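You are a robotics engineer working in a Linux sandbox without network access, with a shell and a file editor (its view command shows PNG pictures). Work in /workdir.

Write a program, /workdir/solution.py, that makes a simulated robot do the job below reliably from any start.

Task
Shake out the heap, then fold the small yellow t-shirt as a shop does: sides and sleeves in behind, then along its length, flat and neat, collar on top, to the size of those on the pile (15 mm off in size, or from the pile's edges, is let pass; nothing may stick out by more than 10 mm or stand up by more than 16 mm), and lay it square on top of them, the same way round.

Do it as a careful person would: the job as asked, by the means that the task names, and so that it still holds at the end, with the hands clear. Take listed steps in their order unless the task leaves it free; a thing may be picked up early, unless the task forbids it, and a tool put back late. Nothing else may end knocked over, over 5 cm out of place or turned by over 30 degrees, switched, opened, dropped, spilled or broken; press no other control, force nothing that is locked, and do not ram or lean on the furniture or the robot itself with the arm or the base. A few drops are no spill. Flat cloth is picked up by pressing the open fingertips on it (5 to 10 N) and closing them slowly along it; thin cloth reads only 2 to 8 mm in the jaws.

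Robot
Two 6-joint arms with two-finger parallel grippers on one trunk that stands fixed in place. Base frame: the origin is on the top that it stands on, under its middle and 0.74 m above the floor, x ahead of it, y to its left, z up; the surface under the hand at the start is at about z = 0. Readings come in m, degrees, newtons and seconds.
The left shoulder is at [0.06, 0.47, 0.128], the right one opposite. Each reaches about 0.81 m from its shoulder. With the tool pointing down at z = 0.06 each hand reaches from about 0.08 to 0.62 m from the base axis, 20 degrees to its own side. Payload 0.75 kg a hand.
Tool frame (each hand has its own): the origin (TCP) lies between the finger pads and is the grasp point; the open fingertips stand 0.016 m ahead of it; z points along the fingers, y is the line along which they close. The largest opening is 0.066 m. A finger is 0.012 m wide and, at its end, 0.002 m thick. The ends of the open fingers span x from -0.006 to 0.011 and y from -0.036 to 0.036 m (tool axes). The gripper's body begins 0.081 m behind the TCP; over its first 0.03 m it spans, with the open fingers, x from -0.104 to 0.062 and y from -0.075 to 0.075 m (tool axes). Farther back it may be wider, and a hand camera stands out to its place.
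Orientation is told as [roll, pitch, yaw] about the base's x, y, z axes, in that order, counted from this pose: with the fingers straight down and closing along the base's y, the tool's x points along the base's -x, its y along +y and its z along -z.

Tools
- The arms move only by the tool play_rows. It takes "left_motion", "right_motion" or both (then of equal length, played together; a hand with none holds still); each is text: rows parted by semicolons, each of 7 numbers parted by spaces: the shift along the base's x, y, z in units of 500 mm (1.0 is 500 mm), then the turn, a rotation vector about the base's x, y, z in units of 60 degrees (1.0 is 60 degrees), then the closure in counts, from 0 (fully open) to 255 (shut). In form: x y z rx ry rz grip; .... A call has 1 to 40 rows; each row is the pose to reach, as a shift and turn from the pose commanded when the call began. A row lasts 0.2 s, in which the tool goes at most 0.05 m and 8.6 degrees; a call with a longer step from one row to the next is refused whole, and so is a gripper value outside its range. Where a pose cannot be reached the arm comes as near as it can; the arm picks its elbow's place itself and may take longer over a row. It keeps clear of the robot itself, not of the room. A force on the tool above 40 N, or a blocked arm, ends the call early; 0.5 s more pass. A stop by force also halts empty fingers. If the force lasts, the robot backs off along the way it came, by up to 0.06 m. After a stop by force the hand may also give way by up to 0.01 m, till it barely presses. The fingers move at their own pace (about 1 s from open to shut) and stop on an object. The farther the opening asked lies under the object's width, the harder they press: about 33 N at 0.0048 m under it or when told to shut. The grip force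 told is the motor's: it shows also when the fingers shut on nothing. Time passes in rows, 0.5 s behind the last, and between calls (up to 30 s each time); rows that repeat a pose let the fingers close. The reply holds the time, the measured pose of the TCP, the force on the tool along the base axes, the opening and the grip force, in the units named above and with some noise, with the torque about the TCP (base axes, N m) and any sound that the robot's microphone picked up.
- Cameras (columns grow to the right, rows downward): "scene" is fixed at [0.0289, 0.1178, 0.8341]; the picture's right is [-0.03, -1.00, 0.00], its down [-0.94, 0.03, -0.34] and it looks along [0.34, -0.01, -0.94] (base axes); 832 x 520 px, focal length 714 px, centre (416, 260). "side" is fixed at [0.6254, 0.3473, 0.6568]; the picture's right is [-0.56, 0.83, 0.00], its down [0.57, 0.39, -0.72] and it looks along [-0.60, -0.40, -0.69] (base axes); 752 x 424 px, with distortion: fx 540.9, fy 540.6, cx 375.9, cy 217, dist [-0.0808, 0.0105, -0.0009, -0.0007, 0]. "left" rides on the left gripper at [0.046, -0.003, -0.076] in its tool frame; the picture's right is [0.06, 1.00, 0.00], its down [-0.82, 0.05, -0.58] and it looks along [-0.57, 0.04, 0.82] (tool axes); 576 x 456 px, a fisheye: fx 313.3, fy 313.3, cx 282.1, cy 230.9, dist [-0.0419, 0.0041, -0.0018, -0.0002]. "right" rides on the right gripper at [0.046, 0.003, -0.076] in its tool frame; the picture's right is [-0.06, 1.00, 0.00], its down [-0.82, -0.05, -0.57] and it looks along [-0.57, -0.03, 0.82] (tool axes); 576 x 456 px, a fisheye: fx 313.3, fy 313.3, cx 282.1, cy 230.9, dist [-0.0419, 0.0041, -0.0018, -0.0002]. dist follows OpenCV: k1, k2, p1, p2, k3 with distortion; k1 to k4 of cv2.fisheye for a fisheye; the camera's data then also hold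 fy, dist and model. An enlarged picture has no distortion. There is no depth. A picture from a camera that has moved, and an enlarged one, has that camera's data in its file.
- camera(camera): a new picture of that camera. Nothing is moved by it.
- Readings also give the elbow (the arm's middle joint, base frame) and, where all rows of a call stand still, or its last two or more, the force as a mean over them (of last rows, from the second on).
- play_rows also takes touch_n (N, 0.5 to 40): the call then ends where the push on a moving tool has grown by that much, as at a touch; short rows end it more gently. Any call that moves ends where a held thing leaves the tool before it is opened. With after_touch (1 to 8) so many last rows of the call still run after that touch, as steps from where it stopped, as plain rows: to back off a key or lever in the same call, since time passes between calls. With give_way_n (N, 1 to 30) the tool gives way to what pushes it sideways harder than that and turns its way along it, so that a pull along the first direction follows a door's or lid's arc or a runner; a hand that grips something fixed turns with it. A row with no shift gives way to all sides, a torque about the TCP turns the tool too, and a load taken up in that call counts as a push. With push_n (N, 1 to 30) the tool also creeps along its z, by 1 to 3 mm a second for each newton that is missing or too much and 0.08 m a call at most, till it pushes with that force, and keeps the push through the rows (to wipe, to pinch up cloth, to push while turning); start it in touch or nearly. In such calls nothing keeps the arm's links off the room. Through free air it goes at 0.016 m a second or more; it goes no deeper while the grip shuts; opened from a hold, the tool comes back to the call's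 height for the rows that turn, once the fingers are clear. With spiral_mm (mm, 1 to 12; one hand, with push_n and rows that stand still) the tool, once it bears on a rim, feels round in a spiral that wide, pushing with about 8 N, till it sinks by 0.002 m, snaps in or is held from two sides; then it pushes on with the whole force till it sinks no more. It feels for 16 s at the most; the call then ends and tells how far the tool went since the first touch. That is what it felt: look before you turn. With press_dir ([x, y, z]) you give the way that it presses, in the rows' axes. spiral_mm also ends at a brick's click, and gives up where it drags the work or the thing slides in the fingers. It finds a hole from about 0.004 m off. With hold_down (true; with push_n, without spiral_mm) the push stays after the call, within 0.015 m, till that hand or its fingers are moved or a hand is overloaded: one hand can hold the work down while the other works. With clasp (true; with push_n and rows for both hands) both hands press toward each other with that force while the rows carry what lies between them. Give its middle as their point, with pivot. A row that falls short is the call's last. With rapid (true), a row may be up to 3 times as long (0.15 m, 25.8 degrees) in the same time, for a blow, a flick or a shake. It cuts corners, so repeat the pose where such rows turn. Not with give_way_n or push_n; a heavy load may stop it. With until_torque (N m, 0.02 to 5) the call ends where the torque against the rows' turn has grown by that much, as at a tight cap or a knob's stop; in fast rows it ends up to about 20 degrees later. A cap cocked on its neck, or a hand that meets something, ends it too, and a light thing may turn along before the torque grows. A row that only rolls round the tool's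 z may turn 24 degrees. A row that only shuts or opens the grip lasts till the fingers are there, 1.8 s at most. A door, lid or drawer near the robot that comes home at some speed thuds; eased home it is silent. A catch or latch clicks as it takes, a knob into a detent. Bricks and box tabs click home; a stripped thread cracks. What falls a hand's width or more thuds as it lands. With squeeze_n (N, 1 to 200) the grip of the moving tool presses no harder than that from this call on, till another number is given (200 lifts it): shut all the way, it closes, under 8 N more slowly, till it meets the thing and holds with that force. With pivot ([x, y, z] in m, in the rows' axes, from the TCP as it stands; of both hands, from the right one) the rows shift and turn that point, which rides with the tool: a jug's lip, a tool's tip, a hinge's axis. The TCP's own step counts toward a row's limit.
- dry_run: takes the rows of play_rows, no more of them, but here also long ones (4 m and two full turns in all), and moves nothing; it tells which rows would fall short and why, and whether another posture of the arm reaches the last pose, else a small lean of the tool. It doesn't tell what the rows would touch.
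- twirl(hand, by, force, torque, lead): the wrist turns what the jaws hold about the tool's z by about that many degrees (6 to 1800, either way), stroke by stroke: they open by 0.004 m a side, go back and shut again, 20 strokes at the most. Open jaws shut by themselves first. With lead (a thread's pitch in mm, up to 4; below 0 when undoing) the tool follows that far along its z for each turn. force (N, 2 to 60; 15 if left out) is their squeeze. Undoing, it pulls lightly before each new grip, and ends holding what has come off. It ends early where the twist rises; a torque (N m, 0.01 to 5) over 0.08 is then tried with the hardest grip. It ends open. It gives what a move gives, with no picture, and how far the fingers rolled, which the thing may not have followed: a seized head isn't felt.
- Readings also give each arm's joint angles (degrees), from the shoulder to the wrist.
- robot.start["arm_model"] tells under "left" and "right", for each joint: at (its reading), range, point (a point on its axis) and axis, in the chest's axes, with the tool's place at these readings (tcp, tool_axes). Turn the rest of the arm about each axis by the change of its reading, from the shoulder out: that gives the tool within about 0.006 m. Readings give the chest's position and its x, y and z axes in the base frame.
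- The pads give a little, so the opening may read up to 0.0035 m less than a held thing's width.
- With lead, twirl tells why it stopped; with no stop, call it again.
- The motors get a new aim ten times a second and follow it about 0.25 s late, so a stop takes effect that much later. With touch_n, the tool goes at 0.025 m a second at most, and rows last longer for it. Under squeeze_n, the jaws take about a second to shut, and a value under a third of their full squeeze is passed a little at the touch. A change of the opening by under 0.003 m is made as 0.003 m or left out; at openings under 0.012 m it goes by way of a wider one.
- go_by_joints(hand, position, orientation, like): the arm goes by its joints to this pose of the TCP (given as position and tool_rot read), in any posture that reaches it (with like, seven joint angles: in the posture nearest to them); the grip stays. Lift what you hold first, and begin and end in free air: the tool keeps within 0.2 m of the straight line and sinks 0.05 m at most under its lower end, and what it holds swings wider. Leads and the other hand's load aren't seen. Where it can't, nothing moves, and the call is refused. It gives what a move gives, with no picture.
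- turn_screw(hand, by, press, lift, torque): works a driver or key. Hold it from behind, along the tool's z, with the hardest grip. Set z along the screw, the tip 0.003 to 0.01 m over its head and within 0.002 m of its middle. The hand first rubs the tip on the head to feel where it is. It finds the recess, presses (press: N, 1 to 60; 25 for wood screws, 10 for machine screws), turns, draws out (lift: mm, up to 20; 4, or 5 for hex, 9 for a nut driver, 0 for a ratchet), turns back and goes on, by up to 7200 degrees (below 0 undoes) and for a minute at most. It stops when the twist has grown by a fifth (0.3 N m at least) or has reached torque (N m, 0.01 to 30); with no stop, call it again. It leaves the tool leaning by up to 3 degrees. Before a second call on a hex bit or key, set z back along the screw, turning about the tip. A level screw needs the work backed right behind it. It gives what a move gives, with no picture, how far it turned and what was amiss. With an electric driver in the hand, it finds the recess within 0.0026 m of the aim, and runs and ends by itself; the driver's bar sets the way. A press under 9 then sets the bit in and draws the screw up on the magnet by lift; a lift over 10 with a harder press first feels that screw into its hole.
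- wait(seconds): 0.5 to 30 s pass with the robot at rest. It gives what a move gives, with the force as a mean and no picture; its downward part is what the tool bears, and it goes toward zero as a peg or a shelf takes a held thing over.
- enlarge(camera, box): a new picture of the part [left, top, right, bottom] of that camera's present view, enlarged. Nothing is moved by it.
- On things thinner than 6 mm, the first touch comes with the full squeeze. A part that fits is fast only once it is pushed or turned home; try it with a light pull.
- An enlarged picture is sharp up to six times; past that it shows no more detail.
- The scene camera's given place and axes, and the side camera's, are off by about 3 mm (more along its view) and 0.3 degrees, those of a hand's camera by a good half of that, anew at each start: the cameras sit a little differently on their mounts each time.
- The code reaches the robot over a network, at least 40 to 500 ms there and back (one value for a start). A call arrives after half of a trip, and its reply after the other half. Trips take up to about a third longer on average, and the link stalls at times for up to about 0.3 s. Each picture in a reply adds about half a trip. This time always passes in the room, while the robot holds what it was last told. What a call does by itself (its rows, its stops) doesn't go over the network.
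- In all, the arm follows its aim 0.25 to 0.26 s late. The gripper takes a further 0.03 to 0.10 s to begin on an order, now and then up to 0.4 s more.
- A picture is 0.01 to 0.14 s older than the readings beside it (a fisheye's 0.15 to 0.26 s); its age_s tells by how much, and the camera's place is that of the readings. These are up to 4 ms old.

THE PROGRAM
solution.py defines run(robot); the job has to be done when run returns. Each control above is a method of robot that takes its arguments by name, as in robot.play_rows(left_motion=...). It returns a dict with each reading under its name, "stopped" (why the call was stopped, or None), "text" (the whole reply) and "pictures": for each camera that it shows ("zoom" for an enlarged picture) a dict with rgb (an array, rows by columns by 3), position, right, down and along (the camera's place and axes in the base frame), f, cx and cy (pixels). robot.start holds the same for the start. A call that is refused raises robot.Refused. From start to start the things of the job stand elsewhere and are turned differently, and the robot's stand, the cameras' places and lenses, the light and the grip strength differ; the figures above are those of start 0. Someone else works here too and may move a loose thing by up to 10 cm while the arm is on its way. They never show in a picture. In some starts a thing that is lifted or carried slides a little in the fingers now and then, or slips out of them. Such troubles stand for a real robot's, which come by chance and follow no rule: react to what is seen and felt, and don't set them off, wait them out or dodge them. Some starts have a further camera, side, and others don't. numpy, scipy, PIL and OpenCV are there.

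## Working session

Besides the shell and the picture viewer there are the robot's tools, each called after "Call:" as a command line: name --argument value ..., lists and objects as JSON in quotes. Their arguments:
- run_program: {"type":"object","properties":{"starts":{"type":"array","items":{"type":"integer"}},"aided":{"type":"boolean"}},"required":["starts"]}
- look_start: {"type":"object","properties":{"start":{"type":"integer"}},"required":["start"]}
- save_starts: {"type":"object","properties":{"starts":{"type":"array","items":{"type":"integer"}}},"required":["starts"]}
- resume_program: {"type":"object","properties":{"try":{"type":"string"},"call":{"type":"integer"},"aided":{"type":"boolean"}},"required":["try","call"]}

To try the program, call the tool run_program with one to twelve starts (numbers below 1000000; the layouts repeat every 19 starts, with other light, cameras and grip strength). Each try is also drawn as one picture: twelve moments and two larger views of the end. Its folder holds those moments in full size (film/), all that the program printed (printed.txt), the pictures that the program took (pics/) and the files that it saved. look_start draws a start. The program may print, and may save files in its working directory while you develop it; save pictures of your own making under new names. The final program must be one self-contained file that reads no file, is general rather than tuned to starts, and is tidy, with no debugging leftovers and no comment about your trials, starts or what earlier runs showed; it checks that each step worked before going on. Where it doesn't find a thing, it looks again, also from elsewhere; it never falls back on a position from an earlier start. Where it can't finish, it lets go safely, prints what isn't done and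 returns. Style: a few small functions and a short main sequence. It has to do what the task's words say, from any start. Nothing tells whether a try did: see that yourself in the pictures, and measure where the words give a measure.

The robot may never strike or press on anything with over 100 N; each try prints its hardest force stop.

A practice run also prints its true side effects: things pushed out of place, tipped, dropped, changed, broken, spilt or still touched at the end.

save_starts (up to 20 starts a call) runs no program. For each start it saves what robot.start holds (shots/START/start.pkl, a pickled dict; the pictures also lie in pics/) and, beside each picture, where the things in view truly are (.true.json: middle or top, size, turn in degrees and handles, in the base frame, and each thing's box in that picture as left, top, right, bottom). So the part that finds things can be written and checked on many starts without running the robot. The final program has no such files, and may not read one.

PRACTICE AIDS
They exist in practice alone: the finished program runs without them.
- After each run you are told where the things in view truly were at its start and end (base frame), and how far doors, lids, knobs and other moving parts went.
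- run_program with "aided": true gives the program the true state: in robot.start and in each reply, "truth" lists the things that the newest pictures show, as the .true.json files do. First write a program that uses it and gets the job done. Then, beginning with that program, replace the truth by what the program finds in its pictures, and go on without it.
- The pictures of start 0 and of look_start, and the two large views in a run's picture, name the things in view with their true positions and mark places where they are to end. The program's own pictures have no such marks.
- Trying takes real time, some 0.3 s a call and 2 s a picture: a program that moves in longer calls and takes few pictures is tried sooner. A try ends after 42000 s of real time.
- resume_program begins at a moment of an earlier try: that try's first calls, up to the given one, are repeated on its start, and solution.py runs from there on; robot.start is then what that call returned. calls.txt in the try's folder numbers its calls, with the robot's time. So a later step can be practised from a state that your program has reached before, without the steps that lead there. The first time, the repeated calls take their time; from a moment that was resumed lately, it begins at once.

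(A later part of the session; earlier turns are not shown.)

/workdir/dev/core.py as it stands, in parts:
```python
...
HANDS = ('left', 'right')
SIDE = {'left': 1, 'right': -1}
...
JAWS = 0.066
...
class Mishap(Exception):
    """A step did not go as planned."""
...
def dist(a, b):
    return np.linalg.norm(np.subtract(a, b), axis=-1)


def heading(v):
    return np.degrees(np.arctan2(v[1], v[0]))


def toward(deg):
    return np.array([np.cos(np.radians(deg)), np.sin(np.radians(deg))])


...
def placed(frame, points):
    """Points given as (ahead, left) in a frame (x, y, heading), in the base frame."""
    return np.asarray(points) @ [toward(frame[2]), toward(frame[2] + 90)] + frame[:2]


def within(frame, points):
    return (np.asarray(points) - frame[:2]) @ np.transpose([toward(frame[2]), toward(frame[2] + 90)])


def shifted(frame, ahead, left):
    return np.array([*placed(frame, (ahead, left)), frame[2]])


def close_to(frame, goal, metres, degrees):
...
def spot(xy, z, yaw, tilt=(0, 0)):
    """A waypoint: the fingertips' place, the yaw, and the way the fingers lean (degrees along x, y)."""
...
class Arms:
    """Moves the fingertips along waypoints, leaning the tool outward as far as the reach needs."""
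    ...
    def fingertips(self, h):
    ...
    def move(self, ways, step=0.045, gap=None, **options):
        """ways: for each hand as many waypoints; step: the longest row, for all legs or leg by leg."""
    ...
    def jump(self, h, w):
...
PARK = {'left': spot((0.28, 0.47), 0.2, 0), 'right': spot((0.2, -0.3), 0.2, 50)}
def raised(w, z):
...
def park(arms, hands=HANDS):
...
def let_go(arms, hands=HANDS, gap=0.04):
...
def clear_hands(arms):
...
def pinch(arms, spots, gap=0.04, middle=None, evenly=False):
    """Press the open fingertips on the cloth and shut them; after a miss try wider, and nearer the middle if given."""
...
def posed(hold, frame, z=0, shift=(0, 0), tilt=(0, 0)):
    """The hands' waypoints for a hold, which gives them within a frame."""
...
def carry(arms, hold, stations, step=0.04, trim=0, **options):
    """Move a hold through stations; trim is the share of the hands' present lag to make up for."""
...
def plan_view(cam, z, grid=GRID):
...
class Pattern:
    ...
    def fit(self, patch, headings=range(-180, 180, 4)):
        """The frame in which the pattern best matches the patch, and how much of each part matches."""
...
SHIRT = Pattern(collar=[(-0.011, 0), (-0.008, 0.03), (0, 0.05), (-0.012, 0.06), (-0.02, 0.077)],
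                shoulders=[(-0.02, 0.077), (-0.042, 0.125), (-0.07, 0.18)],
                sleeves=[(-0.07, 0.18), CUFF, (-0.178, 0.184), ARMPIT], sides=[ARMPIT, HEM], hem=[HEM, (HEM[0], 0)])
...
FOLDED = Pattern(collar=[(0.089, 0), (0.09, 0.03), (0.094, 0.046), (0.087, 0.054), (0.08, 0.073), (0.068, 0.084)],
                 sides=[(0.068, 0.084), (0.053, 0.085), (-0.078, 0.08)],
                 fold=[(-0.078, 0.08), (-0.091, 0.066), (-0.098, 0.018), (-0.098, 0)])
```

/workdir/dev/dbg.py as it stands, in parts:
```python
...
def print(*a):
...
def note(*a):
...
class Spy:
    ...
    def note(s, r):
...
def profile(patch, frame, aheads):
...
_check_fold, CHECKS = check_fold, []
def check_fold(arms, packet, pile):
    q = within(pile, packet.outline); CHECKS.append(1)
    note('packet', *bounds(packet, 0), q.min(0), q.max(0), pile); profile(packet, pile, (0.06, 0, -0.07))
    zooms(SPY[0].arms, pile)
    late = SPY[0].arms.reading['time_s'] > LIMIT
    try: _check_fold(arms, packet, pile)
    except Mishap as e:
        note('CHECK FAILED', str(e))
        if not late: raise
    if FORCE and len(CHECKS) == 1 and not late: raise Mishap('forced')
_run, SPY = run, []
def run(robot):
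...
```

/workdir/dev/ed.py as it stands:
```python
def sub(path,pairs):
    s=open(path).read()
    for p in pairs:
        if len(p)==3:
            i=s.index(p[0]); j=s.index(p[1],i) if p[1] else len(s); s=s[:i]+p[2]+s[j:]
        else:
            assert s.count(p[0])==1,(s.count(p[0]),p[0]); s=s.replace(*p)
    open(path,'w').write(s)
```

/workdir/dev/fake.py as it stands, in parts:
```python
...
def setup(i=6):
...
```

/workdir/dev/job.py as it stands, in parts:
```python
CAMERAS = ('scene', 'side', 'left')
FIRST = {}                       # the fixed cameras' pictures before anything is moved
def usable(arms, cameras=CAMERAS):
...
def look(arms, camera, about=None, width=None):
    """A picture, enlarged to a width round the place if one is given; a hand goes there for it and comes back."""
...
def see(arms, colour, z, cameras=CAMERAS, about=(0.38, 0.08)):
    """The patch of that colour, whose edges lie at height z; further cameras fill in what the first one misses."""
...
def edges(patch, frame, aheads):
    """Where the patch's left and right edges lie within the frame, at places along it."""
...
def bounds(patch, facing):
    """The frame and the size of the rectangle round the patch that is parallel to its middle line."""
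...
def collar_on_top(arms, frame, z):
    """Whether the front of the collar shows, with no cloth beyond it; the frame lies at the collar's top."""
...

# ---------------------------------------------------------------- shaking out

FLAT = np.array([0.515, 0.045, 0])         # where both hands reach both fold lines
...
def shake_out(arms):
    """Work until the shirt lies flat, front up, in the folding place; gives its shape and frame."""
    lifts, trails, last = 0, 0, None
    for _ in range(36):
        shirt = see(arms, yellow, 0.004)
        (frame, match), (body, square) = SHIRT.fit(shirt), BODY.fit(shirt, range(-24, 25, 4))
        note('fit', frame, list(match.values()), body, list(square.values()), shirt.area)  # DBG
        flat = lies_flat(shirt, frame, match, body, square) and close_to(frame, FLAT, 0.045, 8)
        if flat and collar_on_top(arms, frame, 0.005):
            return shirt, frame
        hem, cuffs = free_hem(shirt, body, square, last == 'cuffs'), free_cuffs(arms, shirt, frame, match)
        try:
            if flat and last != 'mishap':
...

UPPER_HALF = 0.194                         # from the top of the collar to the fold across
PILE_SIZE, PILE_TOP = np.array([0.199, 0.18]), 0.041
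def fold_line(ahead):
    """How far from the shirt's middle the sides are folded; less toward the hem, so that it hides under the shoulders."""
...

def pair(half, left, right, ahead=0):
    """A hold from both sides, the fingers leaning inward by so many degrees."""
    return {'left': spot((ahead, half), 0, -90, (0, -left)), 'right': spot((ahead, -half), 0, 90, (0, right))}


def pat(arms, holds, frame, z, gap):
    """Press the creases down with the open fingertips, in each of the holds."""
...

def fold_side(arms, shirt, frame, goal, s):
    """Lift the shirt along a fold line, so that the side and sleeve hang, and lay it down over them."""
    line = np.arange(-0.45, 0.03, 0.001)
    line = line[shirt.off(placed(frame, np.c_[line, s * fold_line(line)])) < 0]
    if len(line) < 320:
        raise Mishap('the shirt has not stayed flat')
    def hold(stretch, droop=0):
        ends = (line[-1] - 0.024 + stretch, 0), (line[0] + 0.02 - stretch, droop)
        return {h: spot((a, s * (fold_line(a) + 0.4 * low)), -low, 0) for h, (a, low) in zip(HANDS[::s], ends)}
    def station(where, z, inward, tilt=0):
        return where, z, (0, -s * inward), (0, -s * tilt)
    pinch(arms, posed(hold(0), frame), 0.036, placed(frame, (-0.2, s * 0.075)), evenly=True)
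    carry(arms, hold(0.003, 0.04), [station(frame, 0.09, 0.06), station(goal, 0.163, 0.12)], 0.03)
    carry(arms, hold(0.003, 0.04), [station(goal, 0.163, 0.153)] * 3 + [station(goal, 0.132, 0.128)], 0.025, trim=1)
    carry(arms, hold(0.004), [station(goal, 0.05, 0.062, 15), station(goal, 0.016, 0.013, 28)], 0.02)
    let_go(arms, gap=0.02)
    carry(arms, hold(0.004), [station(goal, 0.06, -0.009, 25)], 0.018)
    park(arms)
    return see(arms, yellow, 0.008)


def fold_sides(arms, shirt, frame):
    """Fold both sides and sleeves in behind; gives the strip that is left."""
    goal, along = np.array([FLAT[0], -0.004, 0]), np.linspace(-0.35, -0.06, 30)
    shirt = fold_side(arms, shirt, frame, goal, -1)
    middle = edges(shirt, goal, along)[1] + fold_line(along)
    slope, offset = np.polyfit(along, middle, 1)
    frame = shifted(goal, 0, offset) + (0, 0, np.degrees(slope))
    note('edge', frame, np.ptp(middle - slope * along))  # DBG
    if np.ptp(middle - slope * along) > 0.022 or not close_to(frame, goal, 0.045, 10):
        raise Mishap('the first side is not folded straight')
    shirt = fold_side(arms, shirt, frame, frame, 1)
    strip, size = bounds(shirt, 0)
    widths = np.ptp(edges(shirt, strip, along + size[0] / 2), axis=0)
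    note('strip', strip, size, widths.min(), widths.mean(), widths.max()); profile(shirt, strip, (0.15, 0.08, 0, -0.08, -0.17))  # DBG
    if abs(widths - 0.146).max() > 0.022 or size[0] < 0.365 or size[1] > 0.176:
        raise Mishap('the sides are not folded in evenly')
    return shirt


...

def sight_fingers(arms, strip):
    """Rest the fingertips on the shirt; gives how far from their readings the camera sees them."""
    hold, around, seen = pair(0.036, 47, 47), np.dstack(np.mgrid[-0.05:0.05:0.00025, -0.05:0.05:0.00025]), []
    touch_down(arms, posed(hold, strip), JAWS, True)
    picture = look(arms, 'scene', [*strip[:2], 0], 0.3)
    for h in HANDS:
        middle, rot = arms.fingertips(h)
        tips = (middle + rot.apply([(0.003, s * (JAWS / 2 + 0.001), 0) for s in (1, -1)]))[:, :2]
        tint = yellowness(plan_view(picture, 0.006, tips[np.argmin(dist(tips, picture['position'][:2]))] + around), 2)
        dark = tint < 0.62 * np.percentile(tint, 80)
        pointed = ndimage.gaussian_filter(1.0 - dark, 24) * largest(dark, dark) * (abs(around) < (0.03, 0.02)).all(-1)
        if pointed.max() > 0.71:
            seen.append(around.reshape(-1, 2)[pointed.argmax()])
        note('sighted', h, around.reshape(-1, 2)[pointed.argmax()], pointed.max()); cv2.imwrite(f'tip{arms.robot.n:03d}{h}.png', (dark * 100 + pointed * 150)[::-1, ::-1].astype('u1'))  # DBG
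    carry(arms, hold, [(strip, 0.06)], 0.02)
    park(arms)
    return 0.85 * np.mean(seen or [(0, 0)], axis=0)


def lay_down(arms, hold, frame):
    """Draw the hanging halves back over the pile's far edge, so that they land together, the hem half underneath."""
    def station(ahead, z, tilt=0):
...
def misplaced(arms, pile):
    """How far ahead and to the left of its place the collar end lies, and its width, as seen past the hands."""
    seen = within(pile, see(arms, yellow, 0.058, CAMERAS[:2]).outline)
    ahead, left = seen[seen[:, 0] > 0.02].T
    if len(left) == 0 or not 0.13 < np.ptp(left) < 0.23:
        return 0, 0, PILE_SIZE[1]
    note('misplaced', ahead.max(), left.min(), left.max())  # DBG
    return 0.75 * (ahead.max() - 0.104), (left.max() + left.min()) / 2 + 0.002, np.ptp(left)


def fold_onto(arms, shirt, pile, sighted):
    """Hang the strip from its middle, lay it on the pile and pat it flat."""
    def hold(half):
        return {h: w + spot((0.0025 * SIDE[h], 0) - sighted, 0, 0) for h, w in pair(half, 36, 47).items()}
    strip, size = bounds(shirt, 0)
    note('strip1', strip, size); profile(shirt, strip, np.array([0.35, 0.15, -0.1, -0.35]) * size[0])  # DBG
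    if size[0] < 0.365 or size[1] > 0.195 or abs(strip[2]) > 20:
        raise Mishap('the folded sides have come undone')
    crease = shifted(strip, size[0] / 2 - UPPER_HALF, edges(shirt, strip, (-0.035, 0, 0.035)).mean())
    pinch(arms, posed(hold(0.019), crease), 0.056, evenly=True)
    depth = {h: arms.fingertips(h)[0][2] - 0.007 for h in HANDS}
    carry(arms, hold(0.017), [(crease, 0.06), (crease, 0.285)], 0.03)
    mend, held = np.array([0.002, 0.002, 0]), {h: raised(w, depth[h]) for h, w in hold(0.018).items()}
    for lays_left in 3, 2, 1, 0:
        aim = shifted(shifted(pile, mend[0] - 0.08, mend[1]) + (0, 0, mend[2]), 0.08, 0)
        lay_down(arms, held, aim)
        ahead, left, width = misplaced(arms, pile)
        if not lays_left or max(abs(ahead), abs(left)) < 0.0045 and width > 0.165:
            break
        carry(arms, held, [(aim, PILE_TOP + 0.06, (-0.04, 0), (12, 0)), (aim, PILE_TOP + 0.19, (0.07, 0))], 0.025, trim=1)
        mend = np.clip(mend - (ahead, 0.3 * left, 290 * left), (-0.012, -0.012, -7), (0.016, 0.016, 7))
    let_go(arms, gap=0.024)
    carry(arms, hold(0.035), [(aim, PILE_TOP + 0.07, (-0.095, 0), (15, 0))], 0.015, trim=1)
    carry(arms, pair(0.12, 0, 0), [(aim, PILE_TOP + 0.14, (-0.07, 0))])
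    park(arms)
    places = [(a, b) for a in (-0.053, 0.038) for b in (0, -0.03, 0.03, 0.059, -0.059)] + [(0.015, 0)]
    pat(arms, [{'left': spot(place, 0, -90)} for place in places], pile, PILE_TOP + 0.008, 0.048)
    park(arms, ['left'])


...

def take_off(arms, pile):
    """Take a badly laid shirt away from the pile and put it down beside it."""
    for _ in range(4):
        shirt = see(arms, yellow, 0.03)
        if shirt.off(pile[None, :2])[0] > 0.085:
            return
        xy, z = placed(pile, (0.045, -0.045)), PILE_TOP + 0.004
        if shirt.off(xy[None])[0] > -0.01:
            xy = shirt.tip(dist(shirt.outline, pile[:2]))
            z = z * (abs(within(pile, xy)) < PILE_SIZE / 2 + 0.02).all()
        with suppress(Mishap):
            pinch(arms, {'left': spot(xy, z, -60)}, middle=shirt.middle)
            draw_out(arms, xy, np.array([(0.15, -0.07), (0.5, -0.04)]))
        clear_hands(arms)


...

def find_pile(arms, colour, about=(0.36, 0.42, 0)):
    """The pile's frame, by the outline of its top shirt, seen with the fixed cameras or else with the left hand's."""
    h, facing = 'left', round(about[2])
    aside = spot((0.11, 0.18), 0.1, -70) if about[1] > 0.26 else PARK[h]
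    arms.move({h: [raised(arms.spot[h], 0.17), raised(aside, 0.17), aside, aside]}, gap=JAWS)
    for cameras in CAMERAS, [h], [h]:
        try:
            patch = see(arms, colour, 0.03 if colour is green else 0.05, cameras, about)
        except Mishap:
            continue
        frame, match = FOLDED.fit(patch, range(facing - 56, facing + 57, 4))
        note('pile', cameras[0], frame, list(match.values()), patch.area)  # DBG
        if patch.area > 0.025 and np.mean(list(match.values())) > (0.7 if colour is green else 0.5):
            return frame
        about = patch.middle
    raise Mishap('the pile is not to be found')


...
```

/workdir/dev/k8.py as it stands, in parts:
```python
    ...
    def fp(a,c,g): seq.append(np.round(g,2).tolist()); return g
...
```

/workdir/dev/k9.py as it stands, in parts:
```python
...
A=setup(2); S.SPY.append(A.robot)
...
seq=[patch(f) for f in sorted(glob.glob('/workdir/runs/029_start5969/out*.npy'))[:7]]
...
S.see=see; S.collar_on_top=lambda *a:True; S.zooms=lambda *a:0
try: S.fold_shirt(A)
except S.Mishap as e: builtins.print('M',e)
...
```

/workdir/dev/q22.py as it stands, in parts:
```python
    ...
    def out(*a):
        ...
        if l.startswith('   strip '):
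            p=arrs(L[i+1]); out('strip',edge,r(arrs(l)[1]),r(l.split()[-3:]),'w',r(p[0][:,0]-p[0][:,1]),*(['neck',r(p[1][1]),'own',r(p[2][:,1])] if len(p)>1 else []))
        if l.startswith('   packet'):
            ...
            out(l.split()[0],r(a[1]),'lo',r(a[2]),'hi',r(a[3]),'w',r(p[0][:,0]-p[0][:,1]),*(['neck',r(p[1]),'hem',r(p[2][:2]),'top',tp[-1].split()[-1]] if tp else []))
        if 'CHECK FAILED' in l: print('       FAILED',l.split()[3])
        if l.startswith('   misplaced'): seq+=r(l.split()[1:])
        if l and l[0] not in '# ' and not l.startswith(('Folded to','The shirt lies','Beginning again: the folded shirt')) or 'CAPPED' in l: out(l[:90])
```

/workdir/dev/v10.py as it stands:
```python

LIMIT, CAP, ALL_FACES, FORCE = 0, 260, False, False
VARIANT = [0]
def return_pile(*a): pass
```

```bash
cd /workdir/dev; cp job.py job_031.py; for d in ../runs/031_start{3952,5835,6506} ../runs/026_start{6897,7042}; do grep '^#' $d/log.txt | tail -1 | cut -c1-30; done; python3 - <<'E'
from ed import sub
sub('job.py',[
("# ---------------------------------------------------------------- shaking out",'''def pleat(picture, shirt, frame):
    """How clearly a pleat, or an edge that leaves a lower layer uncovered, runs along the folded shirt."""
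    grid = np.dstack(np.mgrid[0.055:-0.11:-0.0005, 0.11:-0.11:-0.0005])
    plan, inside = plan_view(picture, 0.052, placed(frame, grid)), -shirt.off(placed(frame, grid))
    dark = ndimage.gaussian_filter(np.log(plan[..., 1] + 10.0), (8, 1.5), order=(0, 2))
    dark = dark[ndimage.minimum_filter(plan.any(-1), 41) & (inside > 0.012) & ((inside < 0.025) | (grid[..., 0] < 0.02))]
    return dark.max() / np.median(abs(dark)) if len(dark) else 0


# ---------------------------------------------------------------- shaking out'''),
("UPPER_HALF = 0.194 ","def pair(",'''UPPER_HALF = 0.192                         # from the top of the collar to the fold across
STRIP = 0.147                              # the width with the sides folded in; it spreads to the pile's when folded across
TAPER = 0.015                              # the fold lines close in toward the hem, so that it hides under the shoulders
PILE_SIZE, PILE_TOP = np.array([0.199, 0.18]), 0.041


class Setting:
    """A measure that is corrected by the errors seen on the cloth, less and less with each of them."""

    def __init__(self, value):
        self.value, self.weight = value, 0.7

    def correct(self, error):
        self.weight += 1
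        self.value -= error / self.weight


def haste(arms):
    """From 0, while there is time to be particular, to 1, when no new attempt is begun."""
    return np.interp(arms.reading['time_s'], (1200, 3400), (0, 1))


'''),
("def fold_side(arms, shirt, frame, goal, s):","def fold_side(arms, shirt, frame, goal, s, half):"),
("np.c_[line, s * fold_line(line)]","np.c_[line, s * (half + TAPER * line)]"),
("s * (fold_line(a) + 0.4 * low)","s * (half + TAPER * a + 0.55 * low)"),
("    carry(arms, hold(0.003, 0.04), [station(frame","    carry(arms, hold(0.004), [station(goal, 0.05,",'''    carry(arms, hold(0.002, 0.045), [station(frame, 0.09, 0.06), station(goal, 0.163, 0.12)], 0.03)
    carry(arms, hold(0.002, 0.045), [station(goal, 0.163, 0.153)] * 3 + [station(goal, 0.132, 0.128)], 0.025, trim=1)
'''),
("placed(frame, (-0.2, s * 0.075))","placed(frame, (-0.2, s * half))"),
("def fold_sides(arms","def sight_fingers",'''def fold_sides(arms, shirt, frame, half):
    """Fold both sides and sleeves in behind, at that distance from the frame's middle; gives the strip that is left."""
    goal, along = np.array([FLAT[0], -0.004, 0]), np.linspace(-0.35, -0.06, 30)
    shirt = fold_side(arms, shirt, frame, goal, -1, half)
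    middle = edges(shirt, goal, along)[1] + half + TAPER * along
    slope, offset = np.polyfit(along, middle, 1)
    frame = shifted(goal, 0, offset) + (0, 0, np.degrees(slope))
    note('edge', frame, np.ptp(middle - slope * along))  # DBG
    if np.ptp(middle - slope * along) > 0.022 or not close_to(frame, goal, 0.045, 10):
        raise Mishap('the first side is not folded straight')
    return fold_side(arms, shirt, frame, frame, 1, half)


def collar_offset(shirt, strip):
    """How far to the left of the strip's middle the collar lies."""
    shifts, collar = np.mgrid[0.17:0.22:0.002, -0.05:0.05:0.002].reshape(2, -1).T, SHIRT.parts['collar']
    points = placed(strip, collar[abs(collar[:, 1]) < 0.062] + shifts[:, None])
    return shifts[np.argmin(np.minimum(abs(shirt.off(points)), 0.006).mean(1)), 1] - 0.004


def check_strip(arms, shirt, middle, half):
    strip, size = bounds(shirt, 0)
    widths = np.ptp(edges(shirt, strip, np.linspace(0.135, -0.155, 30)), axis=0)
    wide, lopsided = widths[:17].mean() - STRIP, collar_offset(shirt, strip)
    note('strip', strip, size, widths.min(), widths[:17].mean(), widths.max()); profile(shirt, strip, (0.15, 0.08, 0, -0.08, -0.17)); note('lopsided', lopsided, middle.value * 1000, half.value * 1000)  # DBG
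    if widths.min() < 0.11 or size[0] < 0.365 or size[1] > 0.19:
        raise Mishap('the sides are not folded in')
    middle.correct(-np.clip(lopsided, -0.025, 0.025))
    half.correct(wide / 2)
    if abs(wide) > 0.011 + 0.004 * haste(arms) or abs(lopsided) > 0.019 + 0.01 * haste(arms) or size[1] > 0.176:
        raise Mishap('the sides are not folded in evenly')


def crease_sides(arms, shirt):
    strip, places = bounds(shirt, 0)[0], [0.125, 0.045, -0.035, -0.11, -0.162]
    widths = np.ptp(edges(shirt, strip, places), axis=0).clip(0.12)
    pat(arms, [pair(width / 2 - 0.016, 31, 33, a) for a, width in zip(places, widths)], strip, 0.002, 0.043)
    return strip


'''),
("(ahead.max() - 0.104)","(ahead.max() - 0.105)"),
("def fold_onto(arms","    let_go(arms, gap=0.024)",'''def fold_onto(arms, shirt, pile, sighted):
    """Hang the strip from its middle and lay it on the pile, again and again till it lies square."""
    def hold(half):
        return {h: w + spot((0.002 * SIDE[h], 0) - sighted, 0, 0) for h, w in pair(half, 36, 47).items()}
    strip, size = bounds(shirt, 0)
    note('strip1', strip, size); profile(shirt, strip, np.array([0.35, 0.15, -0.1, -0.35]) * size[0])  # DBG
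    if size[0] < 0.365 or size[1] > 0.195 or abs(strip[2]) > 20:
        raise Mishap('the folded sides have come undone')
    crease = shifted(strip, size[0] / 2 - UPPER_HALF, edges(shirt, strip, (-0.035, 0, 0.035)).mean())
    pinch(arms, posed(hold(0.019), crease), 0.056, evenly=True)
    held = {h: raised(w, arms.fingertips(h)[0][2] - 0.007) for h, w in hold(0.018).items()}
    carry(arms, hold(0.017), [(crease, 0.06), (crease, 0.285)], 0.03)
    mend = np.array([0.006, 0.002, 0])
    for lays_left in 3, 2, 1, 0:
        aim = shifted(shifted(pile, mend[0] - 0.08, mend[1]) + (0, 0, mend[2]), 0.08, 0)
        lay_down(arms, held, aim)
        ahead, left, width = misplaced(arms, pile)
        if not lays_left or width > 0.196 or width > 0.167 and max(abs(ahead), abs(left)) < 0.0045:
            break
        carry(arms, held, [(aim, PILE_TOP + 0.06, (-0.04, 0), (12, 0)), (aim, PILE_TOP + 0.19, (0.07, 0))], 0.025, trim=1)
        mend = np.clip(mend - (ahead, 0.2 * left, 290 * left), (-0.01, -0.012, -7), (0.02, 0.016, 7))
'''),
("    places = [(a, b) for a in (-0.053","def take_off",'''

def flatten(arms, pile):
    places = [(a, b) for a in (-0.053, 0.038) for b in (0, -0.03, 0.03, 0.059, -0.059)] + [(0.015, 0)]
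    pat(arms, [{'left': spot(place, 0, -90)} for place in places], pile, PILE_TOP + 0.008, 0.048)
    park(arms, ['left'])


def check_fold(arms, shirt, pile, half):
    """Measure the folded shirt against the pile under it."""
    frame, size = bounds(shirt, pile[2])
    seen, across = within(pile, shirt.outline), within(frame, shirt.outline)[:, 1]
    overhang = np.array([seen.max(0), -seen.min(0)]) - PILE_SIZE / 2
    flare = abs(np.median(edges(shirt, frame, np.linspace(-0.075, 0.06, 28)), axis=1) - (across.max(), across.min()))
    print(f'Folded to {size[0] * 1000:.0f} x {size[1] * 1000:.0f} mm, up to {abs(overhang).max() * 1000:.0f} mm off the edges of the pile.')
    note('check', size - PILE_SIZE, overhang, flare, frame[2] - pile[2])  # DBG
    half.correct(np.clip(size[1] - PILE_SIZE[1] - 0.002, -0.025, 0.025) / 4)
    if max(*abs(size - PILE_SIZE), *flare, abs(overhang + 0.001).max()) > 0.0115 + 0.003 * haste(arms) or abs(frame[2] - pile[2]) > 7:
        raise Mishap('the folded shirt does not match the pile')
    if pleat(look(arms, 'scene', [*pile[:2], 0.05], 0.42), shirt, frame) > 15:
        raise Mishap('the folded shirt does not lie smooth')
    if not collar_on_top(arms, shifted(pile, PILE_SIZE[0] / 2, 0), 0.055):
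        raise Mishap('the collar does not lie neatly on top')


'''),
("def find_pile(",None,'''class Pile:
    """The folded shirts: the frame in which they lie, and the one in which they belong. The left hand moves them."""

    def __init__(self, arms):
        self.arms, self.home = arms, None
        self.frame = np.array([*arms.shoulder['left'][:2] + (0.3, -0.05), 0])          # where the search begins

    def away(self):
        return self.home is not None and not close_to(self.frame, self.home, 0.036, 22)

    def find(self, colour):
        """Fit the outline of the top shirt, seen with the fixed cameras or else with the left hand's."""
        h, arms, about, facing = 'left', self.arms, self.frame, round(self.frame[2])
        aside = spot((0.11, 0.18), 0.1, -70) if about[1] > 0.26 else PARK[h]
        arms.move({h: [raised(arms.spot[h], 0.17), raised(aside, 0.17), aside, aside]}, gap=JAWS)
        for cameras in CAMERAS, [h], [h]:
            with suppress(Mishap):
                patch = see(arms, colour, 0.03 if colour is green else 0.05, cameras, about)
                about, (frame, match) = patch.middle, FOLDED.fit(patch, range(facing - 56, facing + 57, 4))
                note('pile', cameras[0], frame, list(match.values()), patch.area)  # DBG
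                if patch.area > 0.025 and np.mean(list(match.values())) > (0.7 if colour is green else 0.5):
                    self.frame, self.home = frame, frame if self.home is None else self.home
                    return
        raise Mishap('the pile is not to be found')

    def slide(self, goal, colour=green):
        """Slide the pile by pressing lightly on its top."""
        h, arms = 'left', self.arms
        self.find(colour)
        for slack in 0.02, 0.03, 0.036, 0.036:
            on, turn = spot(self.frame, PILE_TOP + (0.003 if colour is green else 0.012), -40), goal[2] - self.frame[2]
            arms.move({h: [raised(arms.spot[h], 0.15), raised(on, 0.13), raised(on, on[2] + 0.02), on]}, [0.048, 0.048, 0.045, 0.01], JAWS)
            self.frame = goal
            with suppress(Mishap):
                arms.move({h: [on] * 6 + [spot(goal, on[2], on[3] + turn)] * 2}, 0.014, push_n=11)
            park(arms, [h])
            self.find(colour)
            if close_to(self.frame, goal, slack, 12):
                return
        raise Mishap('the pile would not slide')

    def push(self, goal, way):
        """Push the pile along an arc by its lowest shirt; way is the side pushed toward, in degrees from the collar."""
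        def behind(frame, back):
            facing = frame[2] + way
            return spot(frame[:2] - back * toward(facing), 0.012, frame[2] - way, 32 * toward(facing))
        h, arms, now, half = 'left', self.arms, self.frame, 0.085 if way else 0.094
        bend = (now + goal) / 2
        bend[:2] = now[:2] + dist(now[:2], goal[:2]) / 2 * toward(now[2] + way)
        arc = [behind((1 - t) ** 2 * now + 2 * t * (1 - t) * bend + t * t * goal, half) for t in np.linspace(0, 1, 5)]
        start, off = behind(now, half + 0.035), raised(behind(goal, half + 0.035), 0.025)
        try:
            arms.move({h: [raised(arms.spot[h], 0.17), raised(start, 0.17), raised(start, 0.04), start]}, [0.048] * 3 + [0.015], JAWS)
            arms.move({h: arc + [arc[-1], off, raised(off, 0.17)]}, [0.012] + [0.018] * 6 + [0.045])
        except Mishap:
            arms.move({h: [arms.spot[h] + spot(-0.03 * toward(now[2] + way), 0.015, 0)]}, 0.015)
        self.frame = goal
        self.find(yellow)

    def push_home(self):
        """Push the pile back to its place from the side, which leaves the top shirt untouched."""
        home, stalls = self.home, 0
        for _ in range(8):
            now = self.frame
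            turn = np.clip(2 * heading(home - now) - 180 - now[2], home[2] - 8, home[2] + 8) - now[2]
            ahead, left = within(now + (0, 0, turn / 2), home[:2])
            note('return', now, home, turn, ahead, left)  # DBG
            if dist(now[:2], home[:2]) < 0.025 or max(ahead, left) < 0.02 or stalls > 1:
                break
            if now[1] < 0.22:
                self.push(np.array([now[0] + 0.01, 0.265, now[2] + 8]), 90)
            elif ahead > min(0.03, left):
                self.push(shifted(now, ahead, 0), 0)
            else:
                self.push(np.array([*home[:2], now[2] + np.clip(turn - 5, -220 * left, 220 * left)]), 90)
            stalls += close_to(self.frame, now, 0.008, 5)
        if self.away():
            self.slide(home, yellow)


# ---------------------------------------------------------------- the job

def fold_shirt(arms, pile, middle, half):
    """From a heap to a folded shirt on the pile, which is drawn within reach of both hands for that."""
    if pile.away():
        take_off(arms, pile.frame)
        pile.slide(pile.home)
        park(arms, ['left'])
    shirt, frame = shake_out(arms)
    shirt = fold_sides(arms, shirt, shifted(frame, 0, middle.value), half.value)
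    check_strip(arms, shirt, middle, half)
    strip = crease_sides(arms, shirt)
    sighted = sight_fingers(arms, strip)
    pile.slide(np.array([0.29, strip[1] + 0.186, -15]))
    fold_onto(arms, see(arms, yellow, 0.008), pile.frame, sighted)
    flatten(arms, pile.frame)
    check_fold(arms, see(arms, yellow, 0.052), pile.frame, half)


def fold_till_neat(arms, pile):
    middle, half = Setting(-0.001), Setting(0.076)         # the middle between the fold lines, and their distance from it
    for tries_left in reversed(range(20)):
        try:
            return fold_shirt(arms, pile, middle, half)
        except Mishap as trouble:
            clear_hands(arms)
            if not tries_left or haste(arms) == 1:
                raise
            print(f'Beginning again: {trouble}.')


def run(robot):
    arms = Arms(robot)
    robot.arms = arms  # DBG
    pile = Pile(arms)
    try:
        for h in HANDS:
            arms.jump(h, PARK[h])
        FIRST.update({camera: look(arms, camera) for camera in usable(arms, CAMERAS[:2])})
        fold_till_neat(arms, pile)
        print('The shirt lies folded on the pile.')
    except (Mishap, robot.Refused) as trouble:
        print(f'Not done, the shirt is not folded neatly on the pile: {trouble}.')
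    try:
        if pile.away():
            pile.push_home()
    except (Mishap, robot.Refused) as trouble:
        print(f'Not done, the pile is not back in its place: {trouble}.')
    with suppress(Mishap):
        clear_hands(arms)
'''),
("    for _ in range(36):\n        shirt = see","    for _ in range(16):\n        shirt = see"),
])
sub('dbg.py',[
("def check_fold(arms, packet, pile):","def check_fold(arms, packet, pile, half):"),
("    try: _check_fold(arms, packet, pile)","    try: _check_fold(arms, packet, pile, half)"),
("_run, SPY = run, []","_pleat = pleat\ndef pleat(*a):\n    v = _pleat(*a); note('pleat', v); return v\n_run, SPY = run, []"),
])
open('v10.py','w').write('''
LIMIT, CAP, ALL_FACES, FORCE = 900, 1150, False, False
VARIANT = [0]
''')
sub('k9.py',[("try: S.fold_shirt(A)","P=S.Pile(A); P.home=np.array([.29,.19,-14])+0; P.frame=P.home.copy()\ntry: S.fold_shirt(A,P,S.Setting(0),S.Setting(.076))")])
E
cd ..; cat dev/core.py dev/job.py dev/dbg.py dev/v10.py > solution.py; cd dev; python3 k9.py | cut -c1-150 | sed -n '8,14p;24,36p'; cat k8.py
```

```text
#208 430.6s/3900  | l [110,180
#129 312.6s/3044 clear_hands/p
#123 262.0s/2849  | l [110,180
#306 807.2s/8943 clear_hands/p
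#298 809.8s/8708 clear_hands/p
   settle left 13.999 13.999 [6.983,-6.983] [0.0,0.0] [0.001,0.001]
   edge [0.515,-0.01,-2.229] 0.004
   settle left 14.002 14.026 [6.303,-7.308] [0.001,0.035] [-0.003,0.003]
   settle right 13.999 13.999 [6.983,-6.983] [0.0,0.0] [-0.003,-0.002]
   strip [0.322,-0.008,3.221] [0.389,0.165] 0.139 0.154 0.163
   profile [[0.08,-0.082],[0.079,-0.075],[0.075,-0.078],[0.073,-0.073],[0.067,-0.071]]
   lopsided -0.0 0 76.0
   settle right 13.999 13.999 [6.225,-6.225] [0.0,0.0] [0.004,0.003]
   misplaced 0.094 -0.086 0.085
   misplaced 0.094 -0.086 0.085
   misplaced 0.094 -0.086 0.085
   misplaced 0.094 -0.086 0.085
   packet [0.289,0.191,-13.994] [0.193,0.171] [-0.099,-0.086] [0.094,0.085] [0.291,0.191,-13.51]
   profile [[0.084,-0.086],[0.083,-0.084],[0.082,-0.081]]
Folded to 193 x 171 mm, up to 5 mm off the edges of the pile.
   check [-0.006,-0.009] [[-0.005,-0.005],[-0.001,-0.004]] [0.002,0.003] -0.513
   pleat 65.285
   CHECK FAILED the folded shirt does not lie smooth
 250.99999999999994
16 [[0.32, 0.16], [0.38, -0.12], [0.38, -0.11]]
from fake import *
import json,glob
A=setup(2); S.SPY.append(A.robot)
builtins.print(A.robot.start['arm_model']['left']['range'],A.robot.start['arm_model']['left']['at'])
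pa=A.play; W=[]
def play(rows,**k):
    for w,_ in rows['left']:
        p,r=A.pose_at('left',w); wr=p+r.apply([0,0,.2]); W.append([*wr[:2],A.azimuth('left',wr),abs(r.apply([0,1,0])[2])*(w[2]<.02)])
    pa(rows,**k)
A.play=play
for i in range(19):
    f=glob.glob(f'/workdir/shots/{i}/pics/*scene.true.json')
    T=json.load(open(f[0])); T=T if isinstance(T,list) else T.get('things',T)
    t=[x for x in T if 'folded green' in x['name']][0]; home=np.array([*t['centre'][:2],t['yaw']+90]); seq=[]; W.clear()
    def fp(a,c,g): seq.append(np.round(g,2).tolist()); return g
    S.find_pile=fp; A.jump('left',S.PARK['left'])
    S.return_pile(A,np.array([.295,.195,-14]),home); w=np.array(W)
    builtins.print(i,np.round(home,2),seq,np.round(w.min(0)[:3],2),round(w[:,3].max(),2))
print(''.join(l for l in open('log.txt') if '!!' in l), A.reading['time_s'])
```

```bash
cd /workdir/dev; python3 - <<'E'
from ed import sub
sub('job.py',[
("(1200, 3400)","(1000, 2950)"),
("        home, stalls = self.home, 0\n","        if not self.away():\n            return\n        home, stalls = self.home, 0\n"),
("def fold_shirt(",None,'''def begin(arms, pile):
    """Bring the hands out of the cameras' way, and clear the folding place of an earlier attempt."""
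    if FIRST:
        clear_hands(arms)
    else:
        for h in HANDS:
            arms.jump(h, PARK[h])
        FIRST.update({camera: look(arms, camera) for camera in usable(arms, CAMERAS[:2])})
    if pile.away():
        take_off(arms, pile.frame)
        pile.slide(pile.home)
        park(arms, ['left'])


def fold_shirt(arms, pile, middle, half):
    """From a heap to a folded shirt on the pile, which is drawn within reach of both hands for that."""
    begin(arms, pile)
    shirt, frame = shake_out(arms)
    shirt = fold_sides(arms, shirt, shifted(frame, 0, middle.value), half.value)
    check_strip(arms, shirt, middle, half)
    strip = crease_sides(arms, shirt)
    sighted = sight_fingers(arms, strip)
    pile.slide(np.array([0.29, strip[1] + 0.186, -15]))
    fold_onto(arms, see(arms, yellow, 0.008), pile.frame, sighted)
    flatten(arms, pile.frame)
    check_fold(arms, see(arms, yellow, 0.052), pile.frame, half)


def fold_till_neat(arms, pile):
    middle, half = Setting(-0.001), Setting(0.076)         # the middle between the fold lines, and their distance from it
    for tries_left in reversed(range(20)):
        try:
            return fold_shirt(arms, pile, middle, half)
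        except Mishap as trouble:
            if not tries_left or haste(arms) == 1:
                clear_hands(arms)
                raise
            print(f'Beginning again: {trouble}.')


def run(robot):
    arms = Arms(robot)
    robot.arms = arms  # DBG
    pile = Pile(arms)
    for name, step in [('folding the shirt neatly onto the pile', lambda: fold_till_neat(arms, pile)),
                       ('leaving the pile in its place', pile.push_home), ('clearing the hands', lambda: clear_hands(arms))]:
        try:
            step()
            print(f'Done: {name}.')
        except (Mishap, robot.Refused) as trouble:
            print(f'Not done: {name} ({trouble}).')
'''),
])
sub('k8.py',[("    def fp(a,c,g)","    builtins.print(i",'''    def fp(p,c): seq.append(np.round(p.frame,2).tolist())
    S.Pile.find=fp; A.jump('left',S.PARK['left'])
    P=S.Pile(A); P.home=home; P.frame=np.array([.295,.195,-14]); P.push_home(); w=np.array(W)
''')])
sub('q22.py',[("('Folded to','The shirt lies','Beginning again: the folded shirt')","('Folded to','Done:','Beginning again: the folded shirt','Beginning again: the collar does')"),
("print('       FAILED',l.split()[3])","print('       FAILED',l.split()[-1],[x for x in L[:i] if x.startswith('   check')][-1][9:].replace('0.0',''))"),
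("out('strip',edge,","out('strip',edge,L[i+2][11:],")])
E
cd ..; cat dev/core.py dev/job.py dev/dbg.py dev/v10.py > solution.py; cd dev; python3 k9.py | cut -c1-150 | sed -n '30,35p'; python3 k8.py | cut -c1-170 | tail -6; cat > k10.py <<'E'
from fake import *
for i in 0,4,8:
    S.FIRST.clear(); A=setup(i); S.SPY.append(A.robot); P=S.Pile(A); S.begin(A,P); P.find(S.green); builtins.print(P.frame,P.away(),S.TRUTH)
try: P.slide(np.array([.29,.18,-15]))
except S.Mishap as e: builtins.print(e,P.frame,P.away())
P.frame=np.array([.29,.18,-15]); S.begin(A,P); builtins.print(P.frame)
E
python3 k10.py
```

```text
   profile [[0.084,-0.086],[0.083,-0.084],[0.082,-0.081]]
Folded to 193 x 171 mm, up to 5 mm off the edges of the pile.
   check [-0.006,-0.009] [[-0.005,-0.005],[-0.001,-0.004]] [0.002,0.003] -0.513
   pleat 65.285
   CHECK FAILED the folded shirt does not lie smooth
 250.99999999999994
14 [  0.32   0.46 -12.  ] [[0.3, 0.26, -6.0], [0.32, 0.46, -9.0]] [ 2.400e-01 -3.000e-02 -7.054e+01] 0.0
15 [  0.38   0.46 -15.  ] [[0.3, 0.26, -6.0], [0.38, 0.46, -28.0]] [ 2.400e-01 -3.000e-02 -7.054e+01] 0.0
16 [  0.43   0.47 -24.  ] [[0.3, 0.26, -6.0], [0.36, 0.26, -6.0], [0.43, 0.47, -37.0]] [ 6.000e-02 -3.000e-02 -8.912e+01] 0.0
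17 [ 0.35  0.37 23.  ] [[0.3, 0.26, -6.0], [0.36, 0.26, -6.0], [0.35, 0.37, 10.0]] [ 6.000e-02 -3.000e-02 -8.912e+01] 0.0
18 [  0.34   0.39 -15.  ] [[0.3, 0.26, -6.0], [0.34, 0.39, -28.0]] [ 2.300e-01 -3.000e-02 -7.054e+01] 0.0
 390.9999999999998Traceback (most recent call last):
  File "/workdir/dev/k10.py", line 3, in <module>
    S.FIRST.clear(); A=setup(i); S.SPY.append(A.robot); P=S.Pile(A); S.begin(A,P); P.find(S.green); builtins.print(P.frame,P.away(),S.TRUTH)
                                                                                   ~~~~~~^^^^^^^^^
  File "/workdir/solution.py", line 847, in find
    raise Mishap('the pile is not to be found')
solution.Mishap: the pile is not to be found
```

```bash
cd /workdir/dev; grep -v '^#' /tmp/fk/log.txt | head -5; cat > k10.py <<'E'
from fake import *
for i in range(8):
    S.FIRST.clear(); A=setup(i); S.SPY.append(A.robot); P=S.Pile(A); S.begin(A,P)
    try: P.find(S.green); builtins.print(i,P.frame,P.away()); G=A,P
    except S.Mishap as e: builtins.print(i,e)
A,P=G
try: P.slide(np.array([.29,.18,-15]))
except S.Mishap as e: builtins.print(e,P.frame,P.away())
P.frame=np.array([.29,.18,-15]); S.begin(A,P); builtins.print(P.frame)
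E
python3 k10.py
```

```text
   top00 (call 8) scene
   pile scene [0.33,0.415,-37.647] [0.472,0.875,1.0] 0.024
   top01 (call 11) left
   pile left [0.341,0.405,-39.173] [0.528,0.792,1.0] 0.023
   top02 (call 14) left
0 the pile is not to be found
1 [  0.35765287   0.47113581 -22.60916912] False
2 [  0.37333383   0.45937676 -16.22814641] False
3 [  0.32330514   0.40418354 -15.59511861] False
4 the pile is not to be found
5 [ 0.33185088  0.39540594 24.93720843] False
6 [  0.30111966   0.45167594 -12.35094036] False
7 [  0.41299525   0.38897185 -13.33622262] False
the pile would not slide [  0.41299523   0.38897181 -13.33615563] False
[  0.41299524   0.38897183 -13.33619771]
```

```bash
cd /workdir; sed -i 's/900, 1150/760, 1000/' dev/v10.py; cat dev/core.py dev/job.py dev/dbg.py dev/v10.py > solution.py
```

```text
(no output)
```

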